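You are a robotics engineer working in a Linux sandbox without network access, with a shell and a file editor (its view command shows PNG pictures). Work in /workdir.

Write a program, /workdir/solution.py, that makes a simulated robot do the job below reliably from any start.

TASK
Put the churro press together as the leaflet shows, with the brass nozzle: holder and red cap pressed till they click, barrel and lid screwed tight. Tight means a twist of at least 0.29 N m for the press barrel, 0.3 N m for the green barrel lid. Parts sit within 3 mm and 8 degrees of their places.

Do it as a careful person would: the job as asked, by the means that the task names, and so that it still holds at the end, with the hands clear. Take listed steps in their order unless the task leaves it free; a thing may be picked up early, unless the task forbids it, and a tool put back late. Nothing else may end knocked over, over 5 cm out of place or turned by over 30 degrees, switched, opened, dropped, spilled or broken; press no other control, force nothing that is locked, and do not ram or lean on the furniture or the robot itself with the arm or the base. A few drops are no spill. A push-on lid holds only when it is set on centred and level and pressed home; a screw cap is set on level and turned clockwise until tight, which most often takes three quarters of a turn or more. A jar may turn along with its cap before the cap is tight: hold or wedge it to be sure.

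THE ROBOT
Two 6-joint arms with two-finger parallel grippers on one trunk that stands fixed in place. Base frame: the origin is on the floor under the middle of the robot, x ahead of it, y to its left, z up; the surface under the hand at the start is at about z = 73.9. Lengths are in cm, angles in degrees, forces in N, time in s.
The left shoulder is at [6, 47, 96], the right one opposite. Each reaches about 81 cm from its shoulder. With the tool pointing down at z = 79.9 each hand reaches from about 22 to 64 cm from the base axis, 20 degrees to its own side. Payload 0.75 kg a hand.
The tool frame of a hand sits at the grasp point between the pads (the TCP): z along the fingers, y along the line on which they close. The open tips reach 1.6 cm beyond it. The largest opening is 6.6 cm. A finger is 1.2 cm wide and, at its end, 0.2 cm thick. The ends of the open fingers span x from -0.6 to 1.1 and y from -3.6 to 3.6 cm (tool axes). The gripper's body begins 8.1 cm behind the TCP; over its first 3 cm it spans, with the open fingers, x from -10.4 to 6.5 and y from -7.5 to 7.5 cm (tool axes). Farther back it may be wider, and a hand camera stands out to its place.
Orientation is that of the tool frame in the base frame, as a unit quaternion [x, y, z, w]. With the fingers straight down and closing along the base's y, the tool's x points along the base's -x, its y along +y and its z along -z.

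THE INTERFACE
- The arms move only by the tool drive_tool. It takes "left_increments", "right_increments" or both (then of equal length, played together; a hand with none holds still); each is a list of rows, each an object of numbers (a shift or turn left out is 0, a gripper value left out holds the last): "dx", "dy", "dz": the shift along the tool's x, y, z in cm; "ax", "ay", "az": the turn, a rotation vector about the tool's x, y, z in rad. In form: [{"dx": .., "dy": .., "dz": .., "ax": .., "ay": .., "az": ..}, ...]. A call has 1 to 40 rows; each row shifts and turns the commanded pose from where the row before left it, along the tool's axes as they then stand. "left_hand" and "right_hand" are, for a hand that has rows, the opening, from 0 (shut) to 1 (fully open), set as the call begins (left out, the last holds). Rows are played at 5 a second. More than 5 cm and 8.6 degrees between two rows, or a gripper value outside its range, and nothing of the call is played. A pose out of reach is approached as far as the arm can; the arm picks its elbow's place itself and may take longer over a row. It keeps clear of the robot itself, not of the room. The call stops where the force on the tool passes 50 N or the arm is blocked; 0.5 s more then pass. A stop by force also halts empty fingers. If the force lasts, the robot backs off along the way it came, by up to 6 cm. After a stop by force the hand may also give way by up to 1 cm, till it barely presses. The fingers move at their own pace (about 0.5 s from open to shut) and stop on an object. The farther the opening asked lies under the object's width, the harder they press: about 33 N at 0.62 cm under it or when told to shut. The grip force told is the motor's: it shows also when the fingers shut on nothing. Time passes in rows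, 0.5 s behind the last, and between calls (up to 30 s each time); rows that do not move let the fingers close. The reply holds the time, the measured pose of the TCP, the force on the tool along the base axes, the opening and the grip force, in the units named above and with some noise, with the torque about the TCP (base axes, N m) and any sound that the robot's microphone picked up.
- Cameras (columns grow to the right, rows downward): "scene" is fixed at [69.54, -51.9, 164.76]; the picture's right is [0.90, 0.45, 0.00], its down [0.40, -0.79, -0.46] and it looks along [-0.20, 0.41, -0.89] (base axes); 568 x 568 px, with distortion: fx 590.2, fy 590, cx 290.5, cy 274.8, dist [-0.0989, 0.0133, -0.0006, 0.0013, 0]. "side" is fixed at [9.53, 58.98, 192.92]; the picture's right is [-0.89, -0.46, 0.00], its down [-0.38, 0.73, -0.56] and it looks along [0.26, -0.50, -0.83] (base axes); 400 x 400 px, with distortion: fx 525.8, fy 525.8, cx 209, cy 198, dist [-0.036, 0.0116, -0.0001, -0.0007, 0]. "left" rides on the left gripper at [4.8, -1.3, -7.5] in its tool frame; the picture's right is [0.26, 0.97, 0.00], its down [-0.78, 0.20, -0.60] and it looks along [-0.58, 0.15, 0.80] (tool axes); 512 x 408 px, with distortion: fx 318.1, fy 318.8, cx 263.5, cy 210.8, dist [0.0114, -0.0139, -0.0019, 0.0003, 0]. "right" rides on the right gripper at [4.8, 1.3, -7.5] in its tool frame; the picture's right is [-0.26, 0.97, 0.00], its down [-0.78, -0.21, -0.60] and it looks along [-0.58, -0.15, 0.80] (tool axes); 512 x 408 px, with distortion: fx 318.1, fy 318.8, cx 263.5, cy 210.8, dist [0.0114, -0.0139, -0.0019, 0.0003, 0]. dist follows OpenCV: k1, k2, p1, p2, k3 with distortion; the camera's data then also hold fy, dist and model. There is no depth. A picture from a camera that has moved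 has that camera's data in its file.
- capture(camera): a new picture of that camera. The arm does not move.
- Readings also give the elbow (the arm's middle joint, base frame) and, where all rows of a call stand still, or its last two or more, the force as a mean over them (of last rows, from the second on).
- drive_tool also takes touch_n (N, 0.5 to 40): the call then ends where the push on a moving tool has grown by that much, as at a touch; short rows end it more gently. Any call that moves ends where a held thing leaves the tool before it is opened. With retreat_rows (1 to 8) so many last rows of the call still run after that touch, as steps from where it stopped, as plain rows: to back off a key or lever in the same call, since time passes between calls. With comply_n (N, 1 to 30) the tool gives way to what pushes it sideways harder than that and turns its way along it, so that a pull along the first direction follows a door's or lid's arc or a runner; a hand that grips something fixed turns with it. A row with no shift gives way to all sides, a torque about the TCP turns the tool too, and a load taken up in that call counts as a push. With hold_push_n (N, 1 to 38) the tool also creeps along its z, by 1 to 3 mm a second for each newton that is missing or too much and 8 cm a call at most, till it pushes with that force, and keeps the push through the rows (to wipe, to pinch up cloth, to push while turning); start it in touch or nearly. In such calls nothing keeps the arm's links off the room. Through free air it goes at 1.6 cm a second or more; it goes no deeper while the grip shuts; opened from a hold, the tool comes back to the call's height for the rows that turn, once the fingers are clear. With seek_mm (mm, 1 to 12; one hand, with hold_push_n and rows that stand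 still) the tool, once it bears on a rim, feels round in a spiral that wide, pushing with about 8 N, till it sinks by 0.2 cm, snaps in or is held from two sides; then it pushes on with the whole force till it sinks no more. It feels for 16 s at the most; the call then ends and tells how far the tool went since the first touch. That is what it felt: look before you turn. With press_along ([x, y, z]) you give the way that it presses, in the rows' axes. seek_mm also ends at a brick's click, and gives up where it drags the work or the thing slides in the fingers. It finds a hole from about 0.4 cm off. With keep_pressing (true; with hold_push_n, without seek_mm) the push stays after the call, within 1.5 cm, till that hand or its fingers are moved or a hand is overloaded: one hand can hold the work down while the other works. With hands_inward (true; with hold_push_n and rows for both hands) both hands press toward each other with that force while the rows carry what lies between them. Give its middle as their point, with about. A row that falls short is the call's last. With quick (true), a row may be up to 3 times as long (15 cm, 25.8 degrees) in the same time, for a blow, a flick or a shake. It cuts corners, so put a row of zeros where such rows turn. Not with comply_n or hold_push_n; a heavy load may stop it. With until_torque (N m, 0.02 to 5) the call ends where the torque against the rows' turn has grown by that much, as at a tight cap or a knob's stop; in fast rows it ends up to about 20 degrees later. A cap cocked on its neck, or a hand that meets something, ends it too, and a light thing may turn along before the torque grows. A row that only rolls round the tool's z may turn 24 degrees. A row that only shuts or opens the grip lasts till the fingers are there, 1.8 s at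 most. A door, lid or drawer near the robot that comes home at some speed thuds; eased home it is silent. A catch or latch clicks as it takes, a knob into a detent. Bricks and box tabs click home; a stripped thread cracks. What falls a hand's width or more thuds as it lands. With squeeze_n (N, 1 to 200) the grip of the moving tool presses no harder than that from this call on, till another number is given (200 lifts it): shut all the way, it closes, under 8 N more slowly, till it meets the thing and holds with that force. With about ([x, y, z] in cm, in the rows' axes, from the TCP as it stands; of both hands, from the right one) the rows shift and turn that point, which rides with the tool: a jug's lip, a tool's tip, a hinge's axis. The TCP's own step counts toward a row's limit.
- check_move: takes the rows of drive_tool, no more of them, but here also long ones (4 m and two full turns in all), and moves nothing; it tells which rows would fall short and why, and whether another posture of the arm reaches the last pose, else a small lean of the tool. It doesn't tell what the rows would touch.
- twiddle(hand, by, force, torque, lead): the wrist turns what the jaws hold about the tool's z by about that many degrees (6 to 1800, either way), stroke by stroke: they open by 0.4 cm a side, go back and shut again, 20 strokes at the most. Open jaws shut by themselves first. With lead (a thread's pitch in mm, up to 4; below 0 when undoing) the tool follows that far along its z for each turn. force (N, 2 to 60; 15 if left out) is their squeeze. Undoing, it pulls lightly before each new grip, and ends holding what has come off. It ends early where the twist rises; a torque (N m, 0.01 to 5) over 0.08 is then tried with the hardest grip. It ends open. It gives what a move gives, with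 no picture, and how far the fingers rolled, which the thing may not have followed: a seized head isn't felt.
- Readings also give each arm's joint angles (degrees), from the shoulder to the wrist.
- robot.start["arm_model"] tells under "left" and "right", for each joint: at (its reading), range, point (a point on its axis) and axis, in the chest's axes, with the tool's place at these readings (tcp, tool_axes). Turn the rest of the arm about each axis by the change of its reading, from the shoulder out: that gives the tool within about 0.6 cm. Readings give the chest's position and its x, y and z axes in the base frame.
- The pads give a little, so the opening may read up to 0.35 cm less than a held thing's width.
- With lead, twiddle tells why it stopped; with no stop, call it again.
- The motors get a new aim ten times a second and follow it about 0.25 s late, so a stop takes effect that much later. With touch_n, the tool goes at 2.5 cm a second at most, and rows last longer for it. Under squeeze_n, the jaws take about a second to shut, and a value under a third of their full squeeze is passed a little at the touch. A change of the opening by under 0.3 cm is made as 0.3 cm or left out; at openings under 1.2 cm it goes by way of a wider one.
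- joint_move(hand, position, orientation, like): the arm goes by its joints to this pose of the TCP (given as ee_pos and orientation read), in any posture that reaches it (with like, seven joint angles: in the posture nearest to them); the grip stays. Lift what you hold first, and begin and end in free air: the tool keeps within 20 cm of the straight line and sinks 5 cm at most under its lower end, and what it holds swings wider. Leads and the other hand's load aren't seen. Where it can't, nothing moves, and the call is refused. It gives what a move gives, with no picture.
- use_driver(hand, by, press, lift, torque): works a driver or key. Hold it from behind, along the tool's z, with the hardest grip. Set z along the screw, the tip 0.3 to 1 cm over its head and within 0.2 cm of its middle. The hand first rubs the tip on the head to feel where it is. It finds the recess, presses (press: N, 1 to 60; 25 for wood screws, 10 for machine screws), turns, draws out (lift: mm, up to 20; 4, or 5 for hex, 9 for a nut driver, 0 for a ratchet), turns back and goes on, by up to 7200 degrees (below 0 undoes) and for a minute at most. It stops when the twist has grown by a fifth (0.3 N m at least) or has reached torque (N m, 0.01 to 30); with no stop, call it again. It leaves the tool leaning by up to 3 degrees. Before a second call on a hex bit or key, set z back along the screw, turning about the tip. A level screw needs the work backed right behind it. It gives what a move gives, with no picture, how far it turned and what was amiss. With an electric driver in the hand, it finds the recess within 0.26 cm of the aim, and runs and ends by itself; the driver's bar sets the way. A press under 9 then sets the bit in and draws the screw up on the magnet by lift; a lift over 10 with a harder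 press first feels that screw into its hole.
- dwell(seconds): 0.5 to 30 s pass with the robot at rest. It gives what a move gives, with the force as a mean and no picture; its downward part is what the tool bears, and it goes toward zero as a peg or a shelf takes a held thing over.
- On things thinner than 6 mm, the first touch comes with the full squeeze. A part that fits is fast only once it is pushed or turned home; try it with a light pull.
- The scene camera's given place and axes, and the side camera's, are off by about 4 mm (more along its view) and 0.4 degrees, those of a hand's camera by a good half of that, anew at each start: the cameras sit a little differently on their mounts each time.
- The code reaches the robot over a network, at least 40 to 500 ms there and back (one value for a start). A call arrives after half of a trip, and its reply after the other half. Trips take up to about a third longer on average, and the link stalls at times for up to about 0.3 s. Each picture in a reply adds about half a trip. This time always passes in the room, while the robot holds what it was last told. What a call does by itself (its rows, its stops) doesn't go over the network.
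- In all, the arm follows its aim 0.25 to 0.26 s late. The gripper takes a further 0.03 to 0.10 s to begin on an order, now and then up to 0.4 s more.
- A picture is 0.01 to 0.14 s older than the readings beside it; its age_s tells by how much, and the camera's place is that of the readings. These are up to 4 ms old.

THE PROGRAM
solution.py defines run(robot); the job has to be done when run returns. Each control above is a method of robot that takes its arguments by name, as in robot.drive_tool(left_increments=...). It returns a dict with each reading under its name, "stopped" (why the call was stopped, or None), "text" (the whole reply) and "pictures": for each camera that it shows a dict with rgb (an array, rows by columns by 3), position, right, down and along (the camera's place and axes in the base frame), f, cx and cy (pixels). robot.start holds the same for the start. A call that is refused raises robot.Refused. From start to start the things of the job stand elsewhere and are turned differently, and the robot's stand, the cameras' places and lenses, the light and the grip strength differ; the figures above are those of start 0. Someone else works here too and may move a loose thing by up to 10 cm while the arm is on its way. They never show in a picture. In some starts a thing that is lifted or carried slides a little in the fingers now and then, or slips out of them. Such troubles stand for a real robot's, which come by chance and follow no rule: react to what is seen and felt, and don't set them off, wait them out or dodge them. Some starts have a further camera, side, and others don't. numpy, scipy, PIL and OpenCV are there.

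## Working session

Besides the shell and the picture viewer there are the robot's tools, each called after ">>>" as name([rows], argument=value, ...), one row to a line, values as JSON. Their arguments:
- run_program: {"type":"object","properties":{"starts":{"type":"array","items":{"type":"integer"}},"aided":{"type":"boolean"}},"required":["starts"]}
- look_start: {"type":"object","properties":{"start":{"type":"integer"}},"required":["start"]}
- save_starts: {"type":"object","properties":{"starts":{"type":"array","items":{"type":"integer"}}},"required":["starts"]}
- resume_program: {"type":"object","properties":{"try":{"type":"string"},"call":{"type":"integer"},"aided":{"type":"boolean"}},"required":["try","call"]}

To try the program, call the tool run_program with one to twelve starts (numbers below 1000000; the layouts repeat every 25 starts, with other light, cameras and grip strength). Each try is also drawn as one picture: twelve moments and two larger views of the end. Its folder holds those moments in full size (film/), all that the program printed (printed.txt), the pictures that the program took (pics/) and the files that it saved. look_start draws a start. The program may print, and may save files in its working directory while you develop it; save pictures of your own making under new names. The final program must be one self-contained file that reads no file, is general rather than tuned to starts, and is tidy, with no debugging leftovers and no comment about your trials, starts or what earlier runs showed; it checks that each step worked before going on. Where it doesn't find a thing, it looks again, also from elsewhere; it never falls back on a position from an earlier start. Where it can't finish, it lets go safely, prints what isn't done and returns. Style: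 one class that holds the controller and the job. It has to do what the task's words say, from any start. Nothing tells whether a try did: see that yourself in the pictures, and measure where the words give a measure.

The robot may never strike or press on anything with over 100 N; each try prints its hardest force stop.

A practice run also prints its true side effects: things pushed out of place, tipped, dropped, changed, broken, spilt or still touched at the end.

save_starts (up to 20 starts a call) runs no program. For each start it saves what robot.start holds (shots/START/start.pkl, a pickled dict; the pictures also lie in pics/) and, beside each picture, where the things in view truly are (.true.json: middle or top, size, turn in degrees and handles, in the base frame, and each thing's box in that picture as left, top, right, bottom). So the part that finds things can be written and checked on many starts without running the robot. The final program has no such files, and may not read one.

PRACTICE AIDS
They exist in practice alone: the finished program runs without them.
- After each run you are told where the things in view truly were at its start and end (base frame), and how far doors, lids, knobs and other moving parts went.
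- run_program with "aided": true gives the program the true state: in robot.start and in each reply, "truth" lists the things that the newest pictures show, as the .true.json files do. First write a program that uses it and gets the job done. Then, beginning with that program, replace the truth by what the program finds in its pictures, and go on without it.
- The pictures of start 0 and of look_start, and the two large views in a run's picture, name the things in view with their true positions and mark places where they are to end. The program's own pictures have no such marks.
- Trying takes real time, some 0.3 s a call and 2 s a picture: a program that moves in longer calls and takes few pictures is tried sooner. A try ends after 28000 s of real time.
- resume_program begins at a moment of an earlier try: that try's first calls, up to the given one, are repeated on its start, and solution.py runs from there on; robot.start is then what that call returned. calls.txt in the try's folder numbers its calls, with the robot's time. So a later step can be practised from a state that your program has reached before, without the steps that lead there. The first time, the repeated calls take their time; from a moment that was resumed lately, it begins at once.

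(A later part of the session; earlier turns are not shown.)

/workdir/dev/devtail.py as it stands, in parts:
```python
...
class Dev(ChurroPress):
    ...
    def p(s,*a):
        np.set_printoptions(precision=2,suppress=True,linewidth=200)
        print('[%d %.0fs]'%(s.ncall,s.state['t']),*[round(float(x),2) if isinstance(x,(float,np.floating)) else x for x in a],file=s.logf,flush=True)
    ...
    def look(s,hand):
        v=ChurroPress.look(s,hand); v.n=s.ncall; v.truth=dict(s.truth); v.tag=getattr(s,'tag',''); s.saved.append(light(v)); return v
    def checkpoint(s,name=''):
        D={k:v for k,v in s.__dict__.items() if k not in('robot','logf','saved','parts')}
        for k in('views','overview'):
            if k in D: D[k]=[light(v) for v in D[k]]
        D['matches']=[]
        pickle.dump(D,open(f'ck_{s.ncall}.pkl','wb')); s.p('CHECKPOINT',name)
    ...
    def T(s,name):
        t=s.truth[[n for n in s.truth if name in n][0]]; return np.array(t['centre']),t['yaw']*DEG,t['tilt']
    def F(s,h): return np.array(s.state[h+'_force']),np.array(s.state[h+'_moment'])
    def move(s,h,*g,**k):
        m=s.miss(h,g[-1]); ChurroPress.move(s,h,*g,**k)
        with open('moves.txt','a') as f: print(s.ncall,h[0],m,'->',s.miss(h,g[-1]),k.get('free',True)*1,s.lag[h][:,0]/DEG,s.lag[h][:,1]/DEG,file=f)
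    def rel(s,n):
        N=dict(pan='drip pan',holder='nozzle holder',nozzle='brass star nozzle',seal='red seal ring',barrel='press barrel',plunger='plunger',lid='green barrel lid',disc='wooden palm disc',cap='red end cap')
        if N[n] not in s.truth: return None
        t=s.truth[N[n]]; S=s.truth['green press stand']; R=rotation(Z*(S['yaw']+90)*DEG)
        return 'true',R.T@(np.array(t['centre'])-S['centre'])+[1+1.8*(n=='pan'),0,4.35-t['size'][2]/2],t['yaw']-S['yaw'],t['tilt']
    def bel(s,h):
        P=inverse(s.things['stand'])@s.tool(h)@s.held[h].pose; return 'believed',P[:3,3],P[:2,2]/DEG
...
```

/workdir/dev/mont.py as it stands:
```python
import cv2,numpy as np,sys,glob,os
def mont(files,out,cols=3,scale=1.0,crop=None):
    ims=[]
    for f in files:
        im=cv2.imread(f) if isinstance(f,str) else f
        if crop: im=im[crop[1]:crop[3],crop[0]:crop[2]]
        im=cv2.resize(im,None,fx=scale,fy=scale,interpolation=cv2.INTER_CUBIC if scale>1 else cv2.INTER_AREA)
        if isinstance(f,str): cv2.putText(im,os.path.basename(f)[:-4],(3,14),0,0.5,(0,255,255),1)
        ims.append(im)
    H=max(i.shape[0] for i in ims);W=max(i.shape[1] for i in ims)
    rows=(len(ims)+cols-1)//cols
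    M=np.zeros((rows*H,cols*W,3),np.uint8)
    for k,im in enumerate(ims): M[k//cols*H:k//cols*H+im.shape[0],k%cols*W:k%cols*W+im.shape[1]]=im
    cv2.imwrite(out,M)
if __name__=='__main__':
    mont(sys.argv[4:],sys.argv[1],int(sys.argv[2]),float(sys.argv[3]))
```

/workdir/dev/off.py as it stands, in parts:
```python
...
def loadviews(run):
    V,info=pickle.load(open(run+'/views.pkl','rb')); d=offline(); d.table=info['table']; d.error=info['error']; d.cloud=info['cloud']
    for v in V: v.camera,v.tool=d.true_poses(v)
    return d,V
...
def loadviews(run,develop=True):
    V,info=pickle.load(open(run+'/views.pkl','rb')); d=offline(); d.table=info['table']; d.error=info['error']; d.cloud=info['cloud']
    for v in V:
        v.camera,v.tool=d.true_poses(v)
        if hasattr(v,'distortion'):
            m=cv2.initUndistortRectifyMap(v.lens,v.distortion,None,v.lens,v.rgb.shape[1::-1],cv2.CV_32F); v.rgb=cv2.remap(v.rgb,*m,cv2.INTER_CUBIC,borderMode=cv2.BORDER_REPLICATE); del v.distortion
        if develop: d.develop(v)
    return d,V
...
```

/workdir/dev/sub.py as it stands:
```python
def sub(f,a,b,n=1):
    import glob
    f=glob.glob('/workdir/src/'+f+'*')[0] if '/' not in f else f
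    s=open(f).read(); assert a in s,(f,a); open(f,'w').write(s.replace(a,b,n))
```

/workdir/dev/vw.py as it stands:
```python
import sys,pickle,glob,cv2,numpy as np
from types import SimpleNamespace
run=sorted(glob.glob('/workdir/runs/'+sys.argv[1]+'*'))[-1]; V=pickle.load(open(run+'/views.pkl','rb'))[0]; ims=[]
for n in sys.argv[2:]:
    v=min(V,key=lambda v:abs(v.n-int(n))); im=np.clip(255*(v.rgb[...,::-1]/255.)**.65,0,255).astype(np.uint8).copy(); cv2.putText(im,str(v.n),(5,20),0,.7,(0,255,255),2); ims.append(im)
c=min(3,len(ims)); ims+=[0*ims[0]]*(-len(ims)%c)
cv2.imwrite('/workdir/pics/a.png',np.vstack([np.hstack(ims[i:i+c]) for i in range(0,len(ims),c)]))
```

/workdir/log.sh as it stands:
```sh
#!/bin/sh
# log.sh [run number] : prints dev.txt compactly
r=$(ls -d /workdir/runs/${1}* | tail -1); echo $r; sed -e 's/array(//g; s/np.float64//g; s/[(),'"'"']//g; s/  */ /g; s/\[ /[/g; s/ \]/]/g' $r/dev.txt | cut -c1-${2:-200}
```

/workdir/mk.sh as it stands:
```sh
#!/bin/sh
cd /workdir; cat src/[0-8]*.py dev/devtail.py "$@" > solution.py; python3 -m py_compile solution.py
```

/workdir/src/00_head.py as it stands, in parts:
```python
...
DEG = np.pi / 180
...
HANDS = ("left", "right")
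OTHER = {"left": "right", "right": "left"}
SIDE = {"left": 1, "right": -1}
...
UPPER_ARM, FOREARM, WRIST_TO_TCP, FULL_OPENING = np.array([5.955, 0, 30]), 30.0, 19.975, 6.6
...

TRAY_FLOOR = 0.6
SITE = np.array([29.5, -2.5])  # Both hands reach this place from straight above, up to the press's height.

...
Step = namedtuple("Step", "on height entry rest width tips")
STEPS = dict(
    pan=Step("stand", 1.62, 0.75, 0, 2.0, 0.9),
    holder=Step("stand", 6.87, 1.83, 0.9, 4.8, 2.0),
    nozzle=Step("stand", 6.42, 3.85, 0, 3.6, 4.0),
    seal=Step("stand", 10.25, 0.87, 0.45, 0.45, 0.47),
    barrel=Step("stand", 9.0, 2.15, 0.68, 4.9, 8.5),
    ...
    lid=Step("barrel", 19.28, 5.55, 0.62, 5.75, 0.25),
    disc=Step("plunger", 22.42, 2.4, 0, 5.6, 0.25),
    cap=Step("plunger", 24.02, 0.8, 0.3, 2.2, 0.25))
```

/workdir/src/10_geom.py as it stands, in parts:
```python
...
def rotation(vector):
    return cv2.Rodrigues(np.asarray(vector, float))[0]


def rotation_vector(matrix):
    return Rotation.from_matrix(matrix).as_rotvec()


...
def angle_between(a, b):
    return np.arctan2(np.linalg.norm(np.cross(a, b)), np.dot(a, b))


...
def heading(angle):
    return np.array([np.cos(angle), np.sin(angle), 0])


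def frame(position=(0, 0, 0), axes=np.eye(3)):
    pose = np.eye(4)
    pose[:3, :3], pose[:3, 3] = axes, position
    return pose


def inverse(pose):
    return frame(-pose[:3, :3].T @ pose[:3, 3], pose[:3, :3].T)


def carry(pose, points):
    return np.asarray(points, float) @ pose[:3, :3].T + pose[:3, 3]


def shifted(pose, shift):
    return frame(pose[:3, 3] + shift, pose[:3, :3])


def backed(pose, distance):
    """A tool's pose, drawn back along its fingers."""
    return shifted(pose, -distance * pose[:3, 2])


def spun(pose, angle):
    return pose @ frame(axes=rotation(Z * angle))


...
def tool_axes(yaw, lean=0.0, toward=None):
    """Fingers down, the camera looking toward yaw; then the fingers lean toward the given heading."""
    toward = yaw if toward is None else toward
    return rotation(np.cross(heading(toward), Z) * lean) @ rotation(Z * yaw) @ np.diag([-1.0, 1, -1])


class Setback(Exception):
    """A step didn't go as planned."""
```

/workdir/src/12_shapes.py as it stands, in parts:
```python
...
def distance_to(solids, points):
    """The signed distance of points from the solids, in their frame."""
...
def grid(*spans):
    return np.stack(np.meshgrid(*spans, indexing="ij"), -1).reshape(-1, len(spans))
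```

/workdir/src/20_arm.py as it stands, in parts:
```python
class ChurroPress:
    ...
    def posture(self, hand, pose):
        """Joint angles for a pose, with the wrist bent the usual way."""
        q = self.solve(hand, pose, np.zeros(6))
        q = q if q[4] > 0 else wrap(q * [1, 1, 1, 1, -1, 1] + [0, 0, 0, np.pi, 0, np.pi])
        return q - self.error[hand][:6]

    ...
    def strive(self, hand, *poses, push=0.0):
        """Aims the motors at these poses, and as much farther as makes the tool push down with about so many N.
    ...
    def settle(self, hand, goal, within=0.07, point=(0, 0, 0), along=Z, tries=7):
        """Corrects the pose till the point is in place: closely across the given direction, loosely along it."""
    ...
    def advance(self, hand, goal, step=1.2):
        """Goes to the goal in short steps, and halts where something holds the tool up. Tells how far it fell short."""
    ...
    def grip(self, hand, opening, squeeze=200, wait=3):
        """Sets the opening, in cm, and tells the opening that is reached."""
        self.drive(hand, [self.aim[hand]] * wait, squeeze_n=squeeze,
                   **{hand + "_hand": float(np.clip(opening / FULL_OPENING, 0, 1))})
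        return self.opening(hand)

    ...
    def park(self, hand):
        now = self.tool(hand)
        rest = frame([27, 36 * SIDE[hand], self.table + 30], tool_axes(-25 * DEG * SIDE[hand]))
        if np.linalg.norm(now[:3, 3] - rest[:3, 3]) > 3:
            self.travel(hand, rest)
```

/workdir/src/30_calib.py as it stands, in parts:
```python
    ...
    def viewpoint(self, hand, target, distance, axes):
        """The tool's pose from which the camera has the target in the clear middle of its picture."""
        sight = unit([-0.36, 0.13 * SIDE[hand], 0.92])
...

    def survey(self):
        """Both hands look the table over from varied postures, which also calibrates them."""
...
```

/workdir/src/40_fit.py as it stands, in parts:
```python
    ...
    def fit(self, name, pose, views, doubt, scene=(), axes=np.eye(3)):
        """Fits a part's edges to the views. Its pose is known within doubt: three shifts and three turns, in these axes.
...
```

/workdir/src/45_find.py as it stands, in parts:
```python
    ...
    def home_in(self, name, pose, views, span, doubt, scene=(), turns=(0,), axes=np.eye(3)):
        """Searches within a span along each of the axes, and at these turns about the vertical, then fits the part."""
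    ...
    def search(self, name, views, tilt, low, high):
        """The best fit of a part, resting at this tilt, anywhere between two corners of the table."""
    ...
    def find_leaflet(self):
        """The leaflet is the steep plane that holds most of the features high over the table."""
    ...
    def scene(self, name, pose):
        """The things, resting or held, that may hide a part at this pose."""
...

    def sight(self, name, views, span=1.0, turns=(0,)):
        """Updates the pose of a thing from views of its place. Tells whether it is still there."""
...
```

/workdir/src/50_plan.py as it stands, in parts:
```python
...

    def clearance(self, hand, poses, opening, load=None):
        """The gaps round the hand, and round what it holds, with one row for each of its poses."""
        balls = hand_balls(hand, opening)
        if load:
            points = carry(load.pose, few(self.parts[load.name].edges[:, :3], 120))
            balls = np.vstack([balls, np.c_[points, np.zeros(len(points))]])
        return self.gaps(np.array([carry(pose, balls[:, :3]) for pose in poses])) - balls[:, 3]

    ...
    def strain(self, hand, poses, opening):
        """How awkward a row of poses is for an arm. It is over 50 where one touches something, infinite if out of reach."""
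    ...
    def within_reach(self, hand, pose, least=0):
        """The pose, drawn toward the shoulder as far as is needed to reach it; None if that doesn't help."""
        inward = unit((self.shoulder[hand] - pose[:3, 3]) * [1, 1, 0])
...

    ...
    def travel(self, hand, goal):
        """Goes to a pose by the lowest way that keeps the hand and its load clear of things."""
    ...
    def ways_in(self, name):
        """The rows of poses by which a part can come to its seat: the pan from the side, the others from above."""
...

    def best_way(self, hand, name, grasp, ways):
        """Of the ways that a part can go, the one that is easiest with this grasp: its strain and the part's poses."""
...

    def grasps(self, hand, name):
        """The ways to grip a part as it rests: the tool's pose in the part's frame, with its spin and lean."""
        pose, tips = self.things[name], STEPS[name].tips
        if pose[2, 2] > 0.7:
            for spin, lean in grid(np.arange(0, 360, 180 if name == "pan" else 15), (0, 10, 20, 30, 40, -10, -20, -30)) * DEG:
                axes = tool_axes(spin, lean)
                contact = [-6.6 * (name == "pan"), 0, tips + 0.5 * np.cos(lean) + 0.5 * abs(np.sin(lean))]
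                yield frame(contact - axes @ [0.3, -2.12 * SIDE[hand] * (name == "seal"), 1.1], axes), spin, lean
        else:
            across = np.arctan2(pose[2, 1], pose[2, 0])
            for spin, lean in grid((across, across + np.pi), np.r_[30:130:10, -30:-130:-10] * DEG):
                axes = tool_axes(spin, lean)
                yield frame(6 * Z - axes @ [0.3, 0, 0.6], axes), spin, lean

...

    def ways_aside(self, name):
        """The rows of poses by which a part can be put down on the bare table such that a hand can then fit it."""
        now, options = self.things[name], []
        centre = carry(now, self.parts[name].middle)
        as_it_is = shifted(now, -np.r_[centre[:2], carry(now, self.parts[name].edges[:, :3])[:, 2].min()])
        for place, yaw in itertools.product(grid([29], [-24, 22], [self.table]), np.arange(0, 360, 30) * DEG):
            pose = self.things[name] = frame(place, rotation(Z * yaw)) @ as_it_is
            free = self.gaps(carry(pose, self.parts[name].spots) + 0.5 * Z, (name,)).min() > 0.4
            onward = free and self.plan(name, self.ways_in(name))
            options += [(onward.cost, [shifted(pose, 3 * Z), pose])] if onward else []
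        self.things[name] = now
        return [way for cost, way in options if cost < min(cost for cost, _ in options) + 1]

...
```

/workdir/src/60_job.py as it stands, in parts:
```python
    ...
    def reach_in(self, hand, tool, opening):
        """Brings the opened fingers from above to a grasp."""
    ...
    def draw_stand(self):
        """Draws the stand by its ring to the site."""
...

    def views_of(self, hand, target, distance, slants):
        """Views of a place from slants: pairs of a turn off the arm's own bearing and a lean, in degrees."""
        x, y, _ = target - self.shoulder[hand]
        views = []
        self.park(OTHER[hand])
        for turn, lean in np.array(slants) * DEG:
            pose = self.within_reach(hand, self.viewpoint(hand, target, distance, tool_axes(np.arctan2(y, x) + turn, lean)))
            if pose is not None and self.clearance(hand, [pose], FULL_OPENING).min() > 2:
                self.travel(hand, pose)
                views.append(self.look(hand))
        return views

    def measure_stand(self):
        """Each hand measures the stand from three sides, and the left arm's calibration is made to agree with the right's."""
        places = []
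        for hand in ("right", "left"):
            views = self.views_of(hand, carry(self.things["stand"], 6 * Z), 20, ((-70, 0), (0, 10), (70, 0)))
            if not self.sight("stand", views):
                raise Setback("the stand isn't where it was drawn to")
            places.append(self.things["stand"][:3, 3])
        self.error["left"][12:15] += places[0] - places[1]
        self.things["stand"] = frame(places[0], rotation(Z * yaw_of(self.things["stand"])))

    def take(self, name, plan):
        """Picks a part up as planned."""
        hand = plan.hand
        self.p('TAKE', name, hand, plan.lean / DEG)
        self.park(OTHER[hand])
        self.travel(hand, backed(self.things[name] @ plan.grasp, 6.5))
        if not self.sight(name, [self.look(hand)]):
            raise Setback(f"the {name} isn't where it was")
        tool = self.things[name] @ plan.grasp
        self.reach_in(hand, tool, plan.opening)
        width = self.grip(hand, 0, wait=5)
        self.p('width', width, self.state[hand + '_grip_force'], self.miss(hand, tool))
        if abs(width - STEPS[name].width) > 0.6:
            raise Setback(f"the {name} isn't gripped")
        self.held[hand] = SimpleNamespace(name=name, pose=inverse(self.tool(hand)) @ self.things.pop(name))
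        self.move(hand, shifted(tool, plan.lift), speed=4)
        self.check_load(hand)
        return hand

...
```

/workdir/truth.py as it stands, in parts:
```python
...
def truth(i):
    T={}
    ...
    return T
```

>>> resume_program(try="026_start22", call=714, aided=true)

```text
start 22: the program ran to its end; ended at 1253 s after 111 calls; force stops 0; side effects: none; picture: runs/030_start22/film.png
truly, at the start (base frame, cm): green press stand middle [49.3, 13.4, 79.3], turned -81.0 degrees; drip pan middle [48.7, 44.2, 77.0], turned -88.0 degrees; brass star nozzle middle [56.8, 30.6, 78.0], turned 49.0 degrees; red seal ring middle [40.3, 38.8, 76.0], turned -88.0 degrees; plunger middle [54.5, -13.5, 82.4], turned -33.0 degrees; wooden palm disc middle [58.0, -20.4, 76.4], turned -81.0 degrees; nozzle holder middle [41.8, -3.4, 77.3], turned 53.0 degrees; press barrel middle [52.8, -7.6, 78.3], turned -120.0 degrees; green barrel lid middle [46.2, -16.0, 76.6], turned 78.0 degrees; red end cap middle [44.0, -25.8, 76.4], turned 178.0 degrees; plain steel nozzle middle [44.4, 30.7, 78.1], turned -88.0 degrees; nozzle tray middle [47.2, 37.3, 77.3], turned -88.0 degrees; plunger tray middle [51.2, -12.5, 75.6], turned -81.0 degrees; churro press leaflet middle [76.7, 16.4, 88.2], turned -91.0 degrees
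truly, at the end (base frame, cm): green press stand middle [29.9, -0.3, 79.3], turned -91.0 degrees; drip pan middle [26.1, -0.2, 78.0], turned -91.0 degrees; wooden palm disc middle [28.9, -0.3, 98.0], turned -53.0 degrees; nozzle holder middle [28.9, -0.3, 83.5], turned 88.0 degrees; press barrel middle [28.9, -0.3, 89.7], turned -76.0 degrees; green barrel lid middle [28.8, -0.3, 95.3], turned 86.0 degrees; red end cap middle [28.9, -0.3, 99.7], turned 148.0 degrees; plain steel nozzle middle [44.4, 30.7, 78.1], turned -88.0 degrees; nozzle tray middle [47.2, 37.3, 77.3], turned -88.0 degrees; plunger tray middle [51.9, -12.5, 75.6], turned -84.0 degrees
truly, parts that move: front door knob turns from 0 (shut) to 55 (open) degrees: -0 at the start, -0 to -0 on the way, -0 at the end
```

```bash
cd /workdir && ./log.sh "" 200
```

```text
/workdir/runs/030_start22
[721 1102s] sight lid 0.46 0.42 0.77 [-0.02 0. 0.07] [-0. -0. 1.]
[721 1102s] true [-0.1 -0.02 19.3] 177.0 0 [0.01 0. 21.45]
[721 1102s] sight plunger 0.58 0.31 0.39 [-0.01 -0.01 -0.02] [0. -0. 1.]
[721 1102s] true [0. -0.02 11.1] 86.0 0 [0.06 0.04 24.75]
[721 1102s] CHECKPOINT 
[721 1102s] TAKE disc right 10.0
[723 1109s] sight disc 0.48 0.39 0.79 [0.14 -0. -0.07] [0.01 0. 1.]
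[732 1121s] width 5.41 32.4 [0.03 -0.09 -0.01]
[734 1123s] load disc 0.52 0.37 0.77 [0.41 -0.02 1.94] [-0.05 0.09 0.01] [-0.04 -1.59 0.]
[734 1123s] bring 0.31
[736 1130s] load disc 0.54 0.35 0.75 [0.41 0.03 1.87] [-0. 0.05 -0.07] [0.16 -0.46 0.]
[736 1130s] CHECKPOINT 
[743 1138s] over [0. 0. 0.] believed [0.08 0.06 25.18] [0.15 0.06]
[747 1142s] lower -0.07 believed [0.06 0.05 22.34] [-0.04 -0.06] [1.1 1.6 4.9] [-0.1 0.07 0.1] true [-0.1 -0.02 22.35] 39.0 1
[758 1161s] sight disc 0.49 0.45 0.89 [-0.05 -0.04 -0.03] [-0. -0. 1.]
[758 1161s] true [-0.1 -0.02 22.25] 39.0 1 [0.01 0.01 23.91]
[758 1161s] sight plunger 0.63 0.17 0.55 [-0.02 -0.02 0.04] [0. -0. 1.]
[758 1161s] true [0. -0.02 11.1] 87.0 0 [0.06 0.04 24.75]
[758 1161s] CHECKPOINT 
[758 1161s] TAKE cap right 0.0
[760 1167s] sight cap 0.59 0.4 0.44 [0.11 0.01 -0.06] [0. -0. 1.]
[767 1177s] width 2.03 33.3 [-0.12 -0.02 -0.32]
[769 1178s] load cap 0.56 0.28 0.33 [-0.08 -0.02 2.26] [-0.4 -0.16 0.09] [0.04 0.68 0.]
[769 1178s] bring 0.49
[771 1184s] load cap 0.48 0.26 0.27 [-0.06 -0.01 2.25] [0.02 0.01 -0.01] [0.11 0.7 0.]
[771 1184s] CHECKPOINT 
[775 1189s] over [0. 0. 0.] believed [0.07 0.06 25.15] [0.07 0.07]
[777 1190s] lower -0.11 believed [0.12 0.07 24.21] [-0. 0.15] [7.9 18. 3.8] [-0.11 0.07 -0.08] true [-0.1 -0.02 24.35] 238.0 6
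[777 1190s] CHECKPOINT 
[779 1192s] 4 believed [0.09 0.04 24.04] [0.15 0.14] [3.2 8.3 3.1] [0.04 0.06 -0.1] true [-0.1 -0.02 24.15] 238.0 6
[781 1193s] 8 believed [0.09 0.05 24.] [0.06 0.07] [4. 8.3 7.6] [0.09 -0.02 0.04] true [-0.1 -0.02 24.15] 238.0 6
[783 1194s] 12 believed [0.04 -0.03 24.02] [0.18 0.3] [-2.9 -4.4 3.7] [-0.04 0.04 0.] true [-0.1 -0.12 24.15] 238.0 5
[785 1195s] 16 believed [0.02 -0.06 23.93] [0.38 0.6] [-5. -9.3 4.7] [0.11 -0.02 -0.04] true [-0.2 -0.12 24.05] 238.0 3
[796 1214s] sight cap 0.58 0.54 0.44 [0.05 0.06 0.28] [0.01 0.01 1.]
[796 1214s] true [0. -0.02 24.05] 239.0 0 [0.08 0.01 25.81]
[796 1214s] sight plunger 0.15 0.02 0.53 [-0.91 -1.07 0.07] [0. -0.01 1.]
[796 1214s] true [0. -0.02 11.1] 87.0 0 [0.06 0.04 24.75]
[796 1214s] CHECKPOINT 
[810 1232s] push 4 [0.13 -0.02 -0.16] [-4.7 -5.8 -2.3] [0.06 -0.08 -0.06]
[811 1232s] push 8 [0.12 -0.06 -0.06] [4. 7.3 8.9] [-0.14 0.12 -0.02]
[812 1233s] push 12 [0.11 -0.08 -0.05] [3.4 8.4 12.3] [-0.08 0.06 -0.02]
[813 1234s] push 16 [0.13 -0.04 -0.04] [4.6 10.1 17.] [-0.13 0.05 -0.09]
[814 1235s] push 20 [0.13 0.05 -0.01] [-2.8 -4.3 13.2] [0.03 0.06 -0.06]
[815 1236s] push 24 [0.13 -0. -0.] [2.2 7.5 22.7] [-0.11 0.02 -0.08]
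[816 1237s] >> drive_tool {} [heard: snap]
[816 1237s] push 28 [0.12 -0.03 0.09] [-4. -6.2 18.6] [0.02 0.06 -0.01]
[819 1241s] True
[825 1253s] sight cap 0.52 0.52 0.43 [-0.01 -0.01 -0.11] [0.01 0.01 1.]
[825 1253s] true [0. -0.02 23.95] 239.0 0 [0.07 0. 25.7]
[825 1253s] CHECKPOINT 
```

```bash
cd /workdir && cat > dev/merits.py <<'E'
exec(open('/workdir/dev/off.py').read())
for s in sys.argv[1:]:
    d,V=loadviews(f'runs/012_start{s}'); V=V[:18]; A=[];B=[]
    L=('left_tray','pan','seal','nozzle','steel_nozzle')
    for n in list(d.parts)[:-2]:
        y=d.things['stand'][1,3] if n!='stand' else 0
        lo,hi=((36,-14),(62,26)) if n=='stand' else ((35,y+4),(67,y+44)) if n in L else ((35,y-44),(67,y-4))
        F=[d.search(n,V,tilt,lo,hi) for tilt in ((0,92.5) if n=='barrel' else (0,))]
        f=max([f for f in F if f],key=lambda f:f.merit); d.things[n]=f.pose; A.append('%s %.2f'%(n[:4],f.merit))
    for i,n in enumerate(list(d.parts)[:-2]):
        if n not in STEPS: continue
        lo,hi=((35,y+14),(67,y+44)) if n not in L else ((35,y-46),(67,y-14))
        for tilt in (0,180,d.parts[n].lying):
            if tilt is None: continue
            f=d.search(n,V,tilt,lo,hi); A[i]+='/%d'%(100*f.merit if f else 0)
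    print(s,*A,flush=True)
E
(timeout 550 python3 dev/merits.py 1 3 > /tmp/a.txt &  timeout 550 python3 dev/merits.py 13 15 > /tmp/b.txt; wait); cat /tmp/a.txt /tmp/b.txt
```

```text
1 stan 0.64 left 0.47 righ 0.74 pan 0.67/23/18 barr 0.61/10/14/18 lid 0.72/8/9 disc 0.79/16/19 seal 0.43/4/4 cap 0.55/10/11/11 hold 0.64/21/21/16 plun 0.47/12/11/34 nozz 0.35/5/8/34 stee 0.45
3 stan 0.64 left 0.54 righ 0.68 pan 0.68/26/23 barr 0.54/10/14/26 lid 0.67/7/9 disc 0.71/17/18 seal 0.68/4/3 cap 0.38/7/8/9 hold 0.61/23/19/23 plun 0.51/19/10/34 nozz 0.27/3/4/13 stee 0.50
13 stan 0.74 left 0.56 righ 0.66 pan 0.66/26/21 barr 0.53/10/9/28 lid 0.66/16/17 disc 0.71/15/16 seal 0.78/3/3 cap 0.26/6/8/11 hold 0.61/24/19/21 plun 0.45/14/9/38 nozz 0.38/6/8/24 stee 0.50
15 stan 0.63 left 0.52 righ 0.65 pan 0.74/25/22 barr 0.58/11/11/31 lid 0.61/16/17 disc 0.68/14/15 seal 0.75/3/3 cap 0.43/6/9/8 hold 0.62/19/17/28 plun 0.53/20/11/34 nozz 0.31/3/5/6 stee 0.42
```

```bash
cd /workdir && python3 dev/vw.py 030 760 769 777 721 758 825; grep -E "^76[0-9]" runs/030_start22/moves.txt | cut -c1-70
```

```text
762 r [ 0.53  0.33 -4.09] -> [ 0.13 -0.04  0.06] 1 [-0.21  0.04 -1.05 
763 r [ 0.07 -0.02 -1.07] -> [ 0.01 -0.05  0.08] 0 [-0.21  0.04 -1.05 
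764 r [ 0.08 -0.07 -0.99] -> [ 0.07 -0.03  0.07] 0 [-0.21  0.04 -1.05 
765 r [ 0.07 -0.03 -0.23] -> [ 0.09 -0.13  0.03] 1 [-0.29 -0.01 -1.01 
766 r [ 0.09 -0.13  0.03] -> [0.03 0.01 0.01] 1 [-0.38 -0.03 -0.99 -0.
768 r [-0.12 -0.02  2.18] -> [-0.01 -0.06 -0.13] 1 [-0.36  0.12 -1.03 
```

View /workdir/pics/a.png

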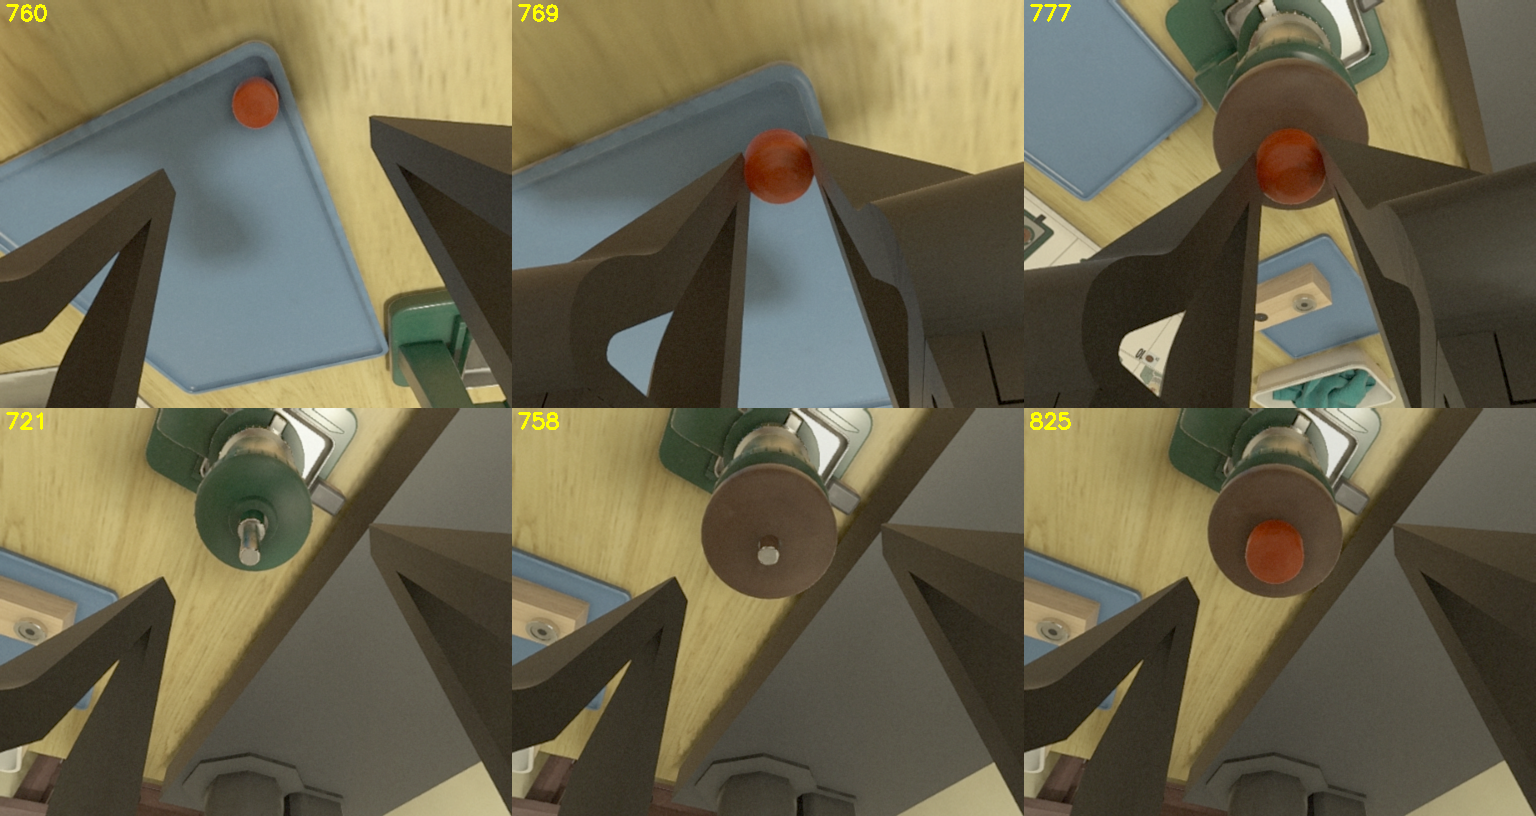

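```bash
cd /workdir && python3 - <<'E'
exec(open('dev/sub.py').read())
sub('00','disc=Step("plunger", 22.42, 2.4, 0, 5.6, 0.25)','disc=Step("plunger", 22.25, 2.6, 0.15, 5.55, 0.25)')
sub('00','cap=Step("plunger", 24.02, 0.8, 0.3, 2.2, 0.25)','cap=Step("plunger", 23.95, 0.9, 0.25, 2.15, 0.25)')
sub('50','def clearance(self, hand, poses, opening, load=None):','def clearance(self, hand, poses, opening, load=None, skip=()):')
sub('50','for pose in poses])) - balls[:, 3]','for pose in poses]), skip) - balls[:, 3]')
s=open('src/50_plan.py').read()
a=s.index('    def grasps('); b=s.index('    def ways_aside(')
s=s[:a]+'''    def grasps(self, hand, name, higher):
        """The ways to grip a part as it rests: the tool's pose in the part's frame, with its spin and lean.

        The pan is taken by its handle, the seal by its wall, and the others across their axes."""
        pose, tips = self.things[name], STEPS[name].tips + higher
        if pose[2, 2] > 0.7:
            for spin, lean in grid(np.arange(0, 360, 180 if name == "pan" else 15), (0, 10, 20, 30, 40, -10, -20, -30)) * DEG:
                axes = tool_axes(spin, lean)
                contact = [-6.6 * (name == "pan"), 0, tips + 0.5 * np.cos(lean) + 0.5 * abs(np.sin(lean))]
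                yield frame(contact - axes @ [0.3, -2.12 * SIDE[hand] * (name == "seal"), 1.1], axes), spin, lean
        else:
            across = np.arctan2(pose[2, 1], pose[2, 0])
            for spin, lean in grid((across, across + np.pi), np.r_[30:130:10, -30:-130:-10] * DEG):
                axes = tool_axes(spin, lean)
                yield frame(6 * Z - axes @ [0.3, 0, 0.6], axes), spin, lean

    def plan(self, name, ways, hands=HANDS):
        """The hand and the grasp with which a part is best taken and brought along one of the ways, or None.

        Where room is short, the fingers open less, or grip higher."""
        width, lift, plans, onward = STEPS[name].width, Z * (5 if name == "nozzle" else 2.5), [], {}
        for penalty, (room, higher) in enumerate(((1.8, 0), (1.0, 0), (1.2, 0.42))):
            opening = min(width + room, FULL_OPENING)
            if plans and min(plan.cost for plan in plans) < penalty + 0.5:
                break
            for hand in hands:
                for grasp, spin, lean in self.grasps(hand, name, higher):
                    tool, key = self.things[name] @ grasp, (hand, lean, spin * (len(ways) < 24))
                    cost = self.strain(hand, [backed(tool, 6.5), backed(tool, 2), tool, shifted(tool, lift)], opening)
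                    if cost > 50:
                        continue
                    if key not in onward:
                        onward[key] = self.best_way(hand, name, grasp, ways)[0]
                    gap = min(self.clearance(hand, [tool], shut, skip=(name,)).min() for shut in np.linspace(width, opening, 3)[:2])
                    cost += onward[key] + 1.5 * abs(lean) + penalty + 10 * max(0.15 - gap, 0) + 50 * (gap < 0)
                    plans.append(SimpleNamespace(hand=hand, grasp=grasp, opening=opening, lift=lift, cost=cost))
        return min((plan for plan in plans if plan.cost < 50), key=lambda plan: plan.cost, default=None)

'''+s[b:]
open('src/50_plan.py','w').write(s)

open('src/45_find.py','a').write('''
    def find(self, name, views, low, high, tilts=(0,)):
        """Searches the views for a thing between two corners of the table. Tells whether it is there."""
        fits = [self.search(name, views, tilt, low, high) for tilt in tilts]
        found = max(filter(None, fits), key=lambda fit: fit.merit, default=None)
        self.p('find', name, np.array([f.merit if f else 0 for f in fits]), self.off(name, found and found.pose))
        if found and found.merit > 0.2:
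            self.things[name] = found.pose
        return name in self.things

    def find_things(self):
        """Finds everything in the survey's views: first on its tray's side of the stand, else anywhere in new views."""
        self.things["platform"] = frame(self.table * Z)
        self.find_leaflet()
        for name in [name for name, part in self.parts.items() if part.colour]:
            side = 1 if name in ("left_tray", "pan", "seal", "nozzle", "steel_nozzle") else -1
            y = 6 if name == "stand" else self.things["stand"][1, 3] + 24 * side
            tilts = (0, self.parts[name].lying) if name == "barrel" else (0,)
            if not self.find(name, self.views, (35, y - 20), (67, y + 20), tilts):
                self.find_again(name, (50, y))

    def find_again(self, name, place):
        """Looks for a thing in new views, round a place and then all over the table, and makes sure of it from near."""
        tilts, views = [0, *filter(None, [self.parts[name].lying])], []
        for places in (np.array([place[:2]]), grid((28, 52), (-42, -14, 14, 42))):
            self.things.pop(name, None)
            for x, y in places:
                views += self.views_of(self.nearer_hand(y), np.array([x, y, self.table]), 34, ((-50, 5), (0, 15), (50, 5)))
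            if self.find(name, views, places.min(0) - 15, places.max(0) + 15, tilts):
                middle = carry(self.things[name], self.parts[name].middle)
                near = self.views_of(self.nearer_hand(middle[1]), middle, 22, ((-60, 5), (0, 20), (60, 5)))
                if self.sight(name, near or views):
                    return
        self.things.pop(name, None)
        raise Setback(f"the {name} isn't to be found")

    def nearer_hand(self, y):
        """The hand that looks at things on this side of the table."""
        hand = "left" if y > 0 else "right"
        return OTHER[hand] if self.held[hand] else hand

    def views_of(self, hand, target, distance, slants):
        """Views of a place from slants: pairs of a turn off the arm's own bearing and a lean, in degrees."""
        x, y, _ = target - self.shoulder[hand]
        views = []
        self.park(OTHER[hand])
        for turn, lean in np.array(slants) * DEG:
            pose = self.within_reach(hand, self.viewpoint(hand, target, distance, tool_axes(np.arctan2(y, x) + turn, lean)))
            if pose is not None and self.clearance(hand, [pose], FULL_OPENING).min() > 2:
                self.travel(hand, pose)
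                views.append(self.look(hand))
        return views
''')

s=open('src/60_job.py').read()
head=s[:s.index('    def views_of(')]; meas=s[s.index('    def measure_stand('):s.index('    def take(')]
open('src/60_job.py','w').write(head+meas+'''    def take(self, name, plan, ways):
        """Looks at a part from near, plans anew, and picks it up."""
        hand, before = plan.hand, self.things[name]
        self.park(OTHER[hand])
        self.travel(hand, backed(before @ plan.grasp, 6.5))
        views = [self.look(hand)]
        if not self.sight(name, views):
            raise Setback(f"the {name} isn't where it was")
        for tray in ("left_tray", "right_tray"):
            if distance_to(self.parts[tray].solids, carry(inverse(self.things[tray]), before[:3, 3])) < 3:
                self.sight(tray, views, 0.6)
        plan = self.plan(name, ways, [hand]) or plan
        self.p('TAKE', name, hand, np.arccos(-plan.grasp[2, 2]) / DEG, plan.opening, plan.cost, self.off(name))
        if angle_between((self.things[name] @ plan.grasp)[:3, 0], self.tool(hand)[:3, 0]) > 8 * DEG:
            self.travel(hand, backed(self.things[name] @ plan.grasp, 6.5))
            self.sight(name, views + [self.look(hand)])
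        tool = self.things[name] @ plan.grasp
        self.reach_in(hand, tool, plan.opening)
        x, _, z = self.miss(hand, tool) @ tool[:3, :3]
        self.shut_on(hand, name)
        self.p('width', self.opening(hand), self.state[hand + '_grip_force'], self.miss(hand, tool))
        self.held[hand] = SimpleNamespace(name=name, pose=shifted(inverse(plan.grasp), [x, 0, z]))
        del self.things[name]
        self.move(hand, shifted(tool, plan.lift), speed=4)
        self.check_load(hand)

    def shut_on(self, hand, name):
        if abs(self.grip(hand, 0, wait=6) + 0.1 - STEPS[name].width) > 0.25:
            raise Setback(f"the {name} isn't gripped")

    def check_load(self, hand):
        """Finds how the part sits in the fingers: about as before, unless a pose to which it has slid fits clearly better."""
        load, view = self.held[hand], self.look(hand)
        pose, axes, spin = view.tool @ load.pose, view.tool[:3, :3], 0.03 * (self.parts[load.name].turns > 1)
        found = self.home_in(load.name, pose, [view], (0.3, 0.1, 0), [0.3, 0.08, 0.03, 0.01, 0.03, spin], axes=axes)
        pivots = [frame([0.3, 0, 1], rotation(Y * swing)) @ frame([-0.3, 0, -1]) for swing in np.arange(-12, 13, 4) * DEG]
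        slid = max((self.home_in(load.name, view.tool @ pivot @ load.pose, [view], (0.7, 0, 1.2), [0.3, 0.08, 0.3, 0.01, 0.05, spin],
                                 axes=axes) for pivot in pivots), key=lambda fit: fit.score)
        for f in (found, slid):
            new = inverse(view.tool) @ f.pose
            self.p('load', load.name, f.score, (new - load.pose)[:3, 3], rotation_vector(new[:3, :3] @ load.pose[:3, :3].T) / DEG, self.off(load.name, f.pose))
        load.pose = inverse(view.tool) @ (slid if slid.score > found.score + 0.07 else found).pose

    def bring(self, hand, ways):
        """Carries the held part to where one of the ways begins. Tells the tool's poses along that way."""
        load = self.held[hand]
        _, way = self.best_way(hand, load.name, inverse(load.pose), ways)
        self.travel(hand, shifted(way[0], Z) @ inverse(load.pose))
        self.check_load(hand)
        return [pose @ inverse(load.pose) for pose in way]

    def let_go(self, hand):
        """Opens the fingers and draws them back."""
        load, tool = self.held[hand], self.tool(hand)
        self.strive(hand, tool)
        self.grip(hand, self.opening(hand) + 0.85)
        if load:
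            self.things[load.name], self.held[hand] = tool @ load.pose, None
        self.move(hand, backed(tool, 2), speed=3)
        self.grip(hand, FULL_OPENING, wait=1)
        self.move(hand, self.within_reach(hand, backed(tool, 6.5)), speed=6)

    def set_down(self, hand, ways):
        """Puts the held part down on the table."""
        over, down = self.bring(hand, ways)
        self.move(hand, over)
        self.advance(hand, shifted(down, -0.15 * Z))
        self.let_go(hand)

    def slide_in(self, hand, beside, over, seat):
        """Brings the pan in under the ring, lowers it between the rails and pushes it to the stop."""
        point = self.held[hand].pose[:3, 3]
        for pose, within in ((beside, 0.1), (over, 0.04)):
            self.move(hand, pose, speed=5)
            self.settle(hand, pose, within, point)
        self.advance(hand, shifted(over, Z * ((seat - over)[2, 3] - 0.1)), 0.8)
        self.advance(hand, shifted(seat, 0.3 * self.things["stand"][:3, 0]))

    def lower(self, hand, goal):
        """Lowers the load into the press. Where it is held up, it is lifted a little and tried beside that place."""
        load = self.held[hand]
        height = STEPS[load.name].entry - STEPS[load.name].rest
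        rings = [radius * heading(2 * np.pi * k * stride / count)
                 for radius, count, stride in ((0, 1, 1), (0.14, 5, 2), (0.28, 7, 3)) for k in range(count)]
        for aside in rings:
            over = shifted(goal, aside + (height + 0.4) * Z)
            self.move(hand, over, speed=3)
            self.settle(hand, over, 0.04, load.pose[:3, 3])
            height = self.advance(hand, shifted(goal, aside - 0.15 * Z)) - 0.15
            self.look(hand)  # dev
            self.p('lower', height, *self.bel(hand), self.F(hand)[0], self.rel(load.name))
            if height < 0.28:
                return
        raise Setback(f"the {load.name} doesn't go in")

    def press(self, hand, name):
        """Presses on a part's top with the fingertips, ever harder, till it clicks."""
        top, clicks = carry(self.seat(name), self.parts[name].height * Z), self.clicks
        home = frame(top, tool_axes(0))
        home = spun(home, -self.posture(hand, home)[5]) @ frame([-0.4, 0, -1.6])
        self.travel(hand, backed(home, 5))
        self.grip(hand, 3.5 if name == "holder" else 0)
        self.move(hand, backed(home, 1.8), speed=6)
        self.settle(hand, backed(home, 1.8))
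        self.advance(hand, home, 0.7)
        for push in range(4, 64, 4):
            self.strive(hand, home, push=push)
            if self.clicks > clicks or np.linalg.norm(self.state[hand + "_force"]) > 42:
                break
        self.p('push', push, self.miss(hand, home), *self.F(hand))
        self.strive(hand, self.tool(hand))
        self.move(hand, self.within_reach(hand, backed(home, 5)), speed=6)
        self.grip(hand, FULL_OPENING)

    def screw(self, hand, name):
        """Turns a part clockwise, stroke by stroke, till it is tight. The steps are short, and shorter once the twist
        rises, since fingers that slip round a tight part lever it over."""
        middle, peaks = frame(carry(self.seat(name), (10.4 if name == "barrel" else 1.5) * Z), tool_axes(0)), []

        def rolled(degrees, drop=0.0):
            return spun(middle, degrees * DEG - self.posture(hand, middle)[5]) @ frame([-0.3, 0, drop])

        self.travel(hand, backed(rolled(-100), 6))
        self.reach_in(hand, rolled(-100), FULL_OPENING)
        while max(peaks, default=0) < FIRM and sum(peak > TIGHT for peak in peaks) < 3 and len(peaks) < 10:
            self.move(hand, rolled(0), rolled(-158))
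            idle, twists = [], [0.0]
            for angle in (-152, -149, -146):
                self.move(hand, rolled(angle))
                idle.append(self.state[hand + "_moment"][2])
            self.settle(hand, rolled(angle))
            self.shut_on(hand, name)
            while angle < 145 and max(twists) - 0.13 < twists[-1] < FIRM and sum(twist > TIGHT for twist in twists) < 10:
                angle += 2.5 if twists[-1] > 0.11 or len(twists) < 3 else 12
                self.move(hand, rolled(angle, 0.25), speed=2, free=False)
                twists.append(self.state[hand + "_moment"][2] - np.mean(idle))
            self.look(hand)  # dev
            self.p('stroke', np.mean(idle), len(twists), np.array(twists[-12:]), self.miss(hand, rolled(angle)), self.rel(name), self.T('stand')[1] / DEG)
            peaks.append(max(twists))
            self.strive(hand, self.tool(hand))
            self.grip(hand, FULL_OPENING)
        self.move(hand, backed(self.tool(hand), 6), speed=6)
        if max(peaks) < 1.3 * TIGHT:
            raise Setback(f"the {name} doesn't get tight")

    def inspect(self, hand, name):
        """Looks at a part on the press. Tells how far it is over its seat."""
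        seat = self.things[name] = self.seat(name)
        part = self.parts[name]
        views = self.views_of(hand, carry(seat, part.height * Z), 24 if name == "pan" else 15, ((-70, 0), (0, 10), (70, 0)))
        doubt = [0.3, 0.3, 0.3, 0.02, 0.02, 0.05 * (part.turns > 1)]
        found = self.home_in(name, shifted(seat, 0.5 * Z), views, (0.6, 0.6, 0.8), doubt, self.scene(name, seat))
        miss = found.pose[:3, 3] - seat[:3, 3]
        self.p('inspect', name, found.score, found.merit, miss, found.pose[:2, 2] / DEG, self.rel(name))
        if found.merit < 0.15:
            raise Setback(f"the {name} isn't on the press")
        self.things[name] = shifted(seat, carry(found.pose, part.height * Z) - carry(seat, part.height * Z))
        if name in ("lid", "disc"):
            self.sight("plunger", views, 0.6)
        return miss[2]

    def put_in(self, name):
        """Fetches a part and puts it in its place. Where no hand can do that at one go, it is first laid aside."""
        ways = self.ways_in(name)
        if not self.plan(name, ways):
            aside = self.ways_aside(name)
            plan = aside and self.plan(name, aside)
            if not plan:
                raise Setback(f"no hand can take the {name}")
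            self.take(name, plan, aside)
            self.set_down(plan.hand, aside)
        plan = self.plan(name, ways)
        if not plan:
            raise Setback(f"no hand can take the {name}")
        self.take(name, plan, ways)
        poses = self.bring(plan.hand, ways)
        if name == "pan":
            self.slide_in(plan.hand, *poses)
        else:
            self.lower(plan.hand, poses[-1])
        self.let_go(plan.hand)
        return plan.hand

    def assemble(self, name):
        """One step of the leaflet."""
        hand = "right"
        if np.linalg.norm((self.things[name] - self.seat(name))[:3, 3] * [1, 1, 0.5]) > 0.7:
            hand = self.put_in(name)
        height = self.inspect(hand, name)
        if name in ("holder", "cap"):
            if self.clicks == 0:
                self.press(hand, name)
            if self.clicks == 0:
                raise Setback(f"the {name} doesn't click")
            height = self.inspect(hand, name)
        elif name in ("barrel", "lid"):
            self.screw(hand, name)
            height = self.inspect(hand, name)
        if height > 0.35:
            raise Setback(f"the {name} sits {height:.1f} cm too high")

    def recover(self, name):
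        """Frees the hands after a setback, and finds out where the part is."""
        for hand, load in self.held.items():
            tool = self.tool(hand)
            if load and self.grip(hand, 0) > 0.6 * STEPS[name].width:
                rise = (self.seat(name) - tool @ load.pose)[2, 3] + STEPS[name].entry + 1
                self.move(hand, shifted(tool, Z * np.clip(rise, 0, STEPS[name].entry + 1)), speed=3)
                self.set_down(hand, self.ways_aside(name))
            elif load or self.clearance(hand, [tool], self.opening(hand)).min() < 2:
                self.let_go(hand)
            self.grip(hand, FULL_OPENING)
        place = carry(self.things[name], self.parts[name].middle)
        if np.linalg.norm((place - self.seat(name)[:3, 3])[:2]) < 3:
            try:
                return self.inspect("right", name)
            except Setback:
                pass
        self.find_again(name, place)

    def persist(self, name):
        for attempt in range(5, -1, -1):
            try:
                return self.assemble(name)
            except Setback as setback:
                self.p('SETBACK', setback)
                if not attempt:
                    raise
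                print(f"Trying again, since {setback}.")
                self.checkpoint()
                self.recover(name)

    def run(self):
        try:
            if "stand" not in self.things:  # dev
              self.survey()
              self.find_things()
              self.checkpoint()
            if "stand" not in self.done:  # dev
              self.draw_stand()
              self.measure_stand()
              self.done.append("stand")
            for name in STEPS:
                if name in self.done: continue  # dev
                self.checkpoint(name)
                self.clicks = 0
                self.persist(name)
                self.done.append(name)
            for hand in HANDS:
                self.park(hand)
        except Setback as setback:
            print(f"Not done: {', '.join(name for name in STEPS if name not in self.done)}; {setback}.")
''')
sub('00','TRAY_FLOOR = 0.6\n','TIGHT, FIRM = 0.3, 0.7  # N m: the twist that the task asks for, and the twist at which screwing ends.\nTRAY_FLOOR = 0.6\n')
sub('50','''        now, options = self.things[name], []
''','''        things, options = dict(self.things), []
        now = next((self.tool(hand) @ load.pose for hand, load in self.held.items() if load), things.get(name))
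''')
sub('50','        self.things[name] = now\n','        self.things = things\n')
sub('/workdir/dev/devtail.py','    def bel(s,h):','''    def off(s,n,P=0):
        N=dict(stand='green press stand',pan='drip pan',holder='nozzle holder',nozzle='brass star nozzle',seal='red seal ring',barrel='press barrel',plunger='plunger',lid='green barrel lid',disc='wooden palm disc',cap='red end cap',steel_nozzle='plain steel nozzle',left_tray='nozzle tray',right_tray='plunger tray')
        if P is None or N[n] not in s.truth: return ''
        P=s.things[n] if np.ndim(P)==0 else P; t=s.truth[N[n]]
        return 'off',carry(P,[{'stand':1,'pan':-1.8}.get(n,0),0,t['size'][2]/2])-t['centre'],'tilt',round(angle_between(P[:3,2],Z)/DEG),t['tilt']
    def bel(s,h):''')
sub('/workdir/dev/devtail.py',"        t=s.truth[[n for","        if not s.truth: return 0,0,0\n        t=s.truth[[n for")
E
cat > dev/full.py <<'E'
def experiment(d): d.run()
E
./mk.sh dev/full.py
```

```text
(no output)
```

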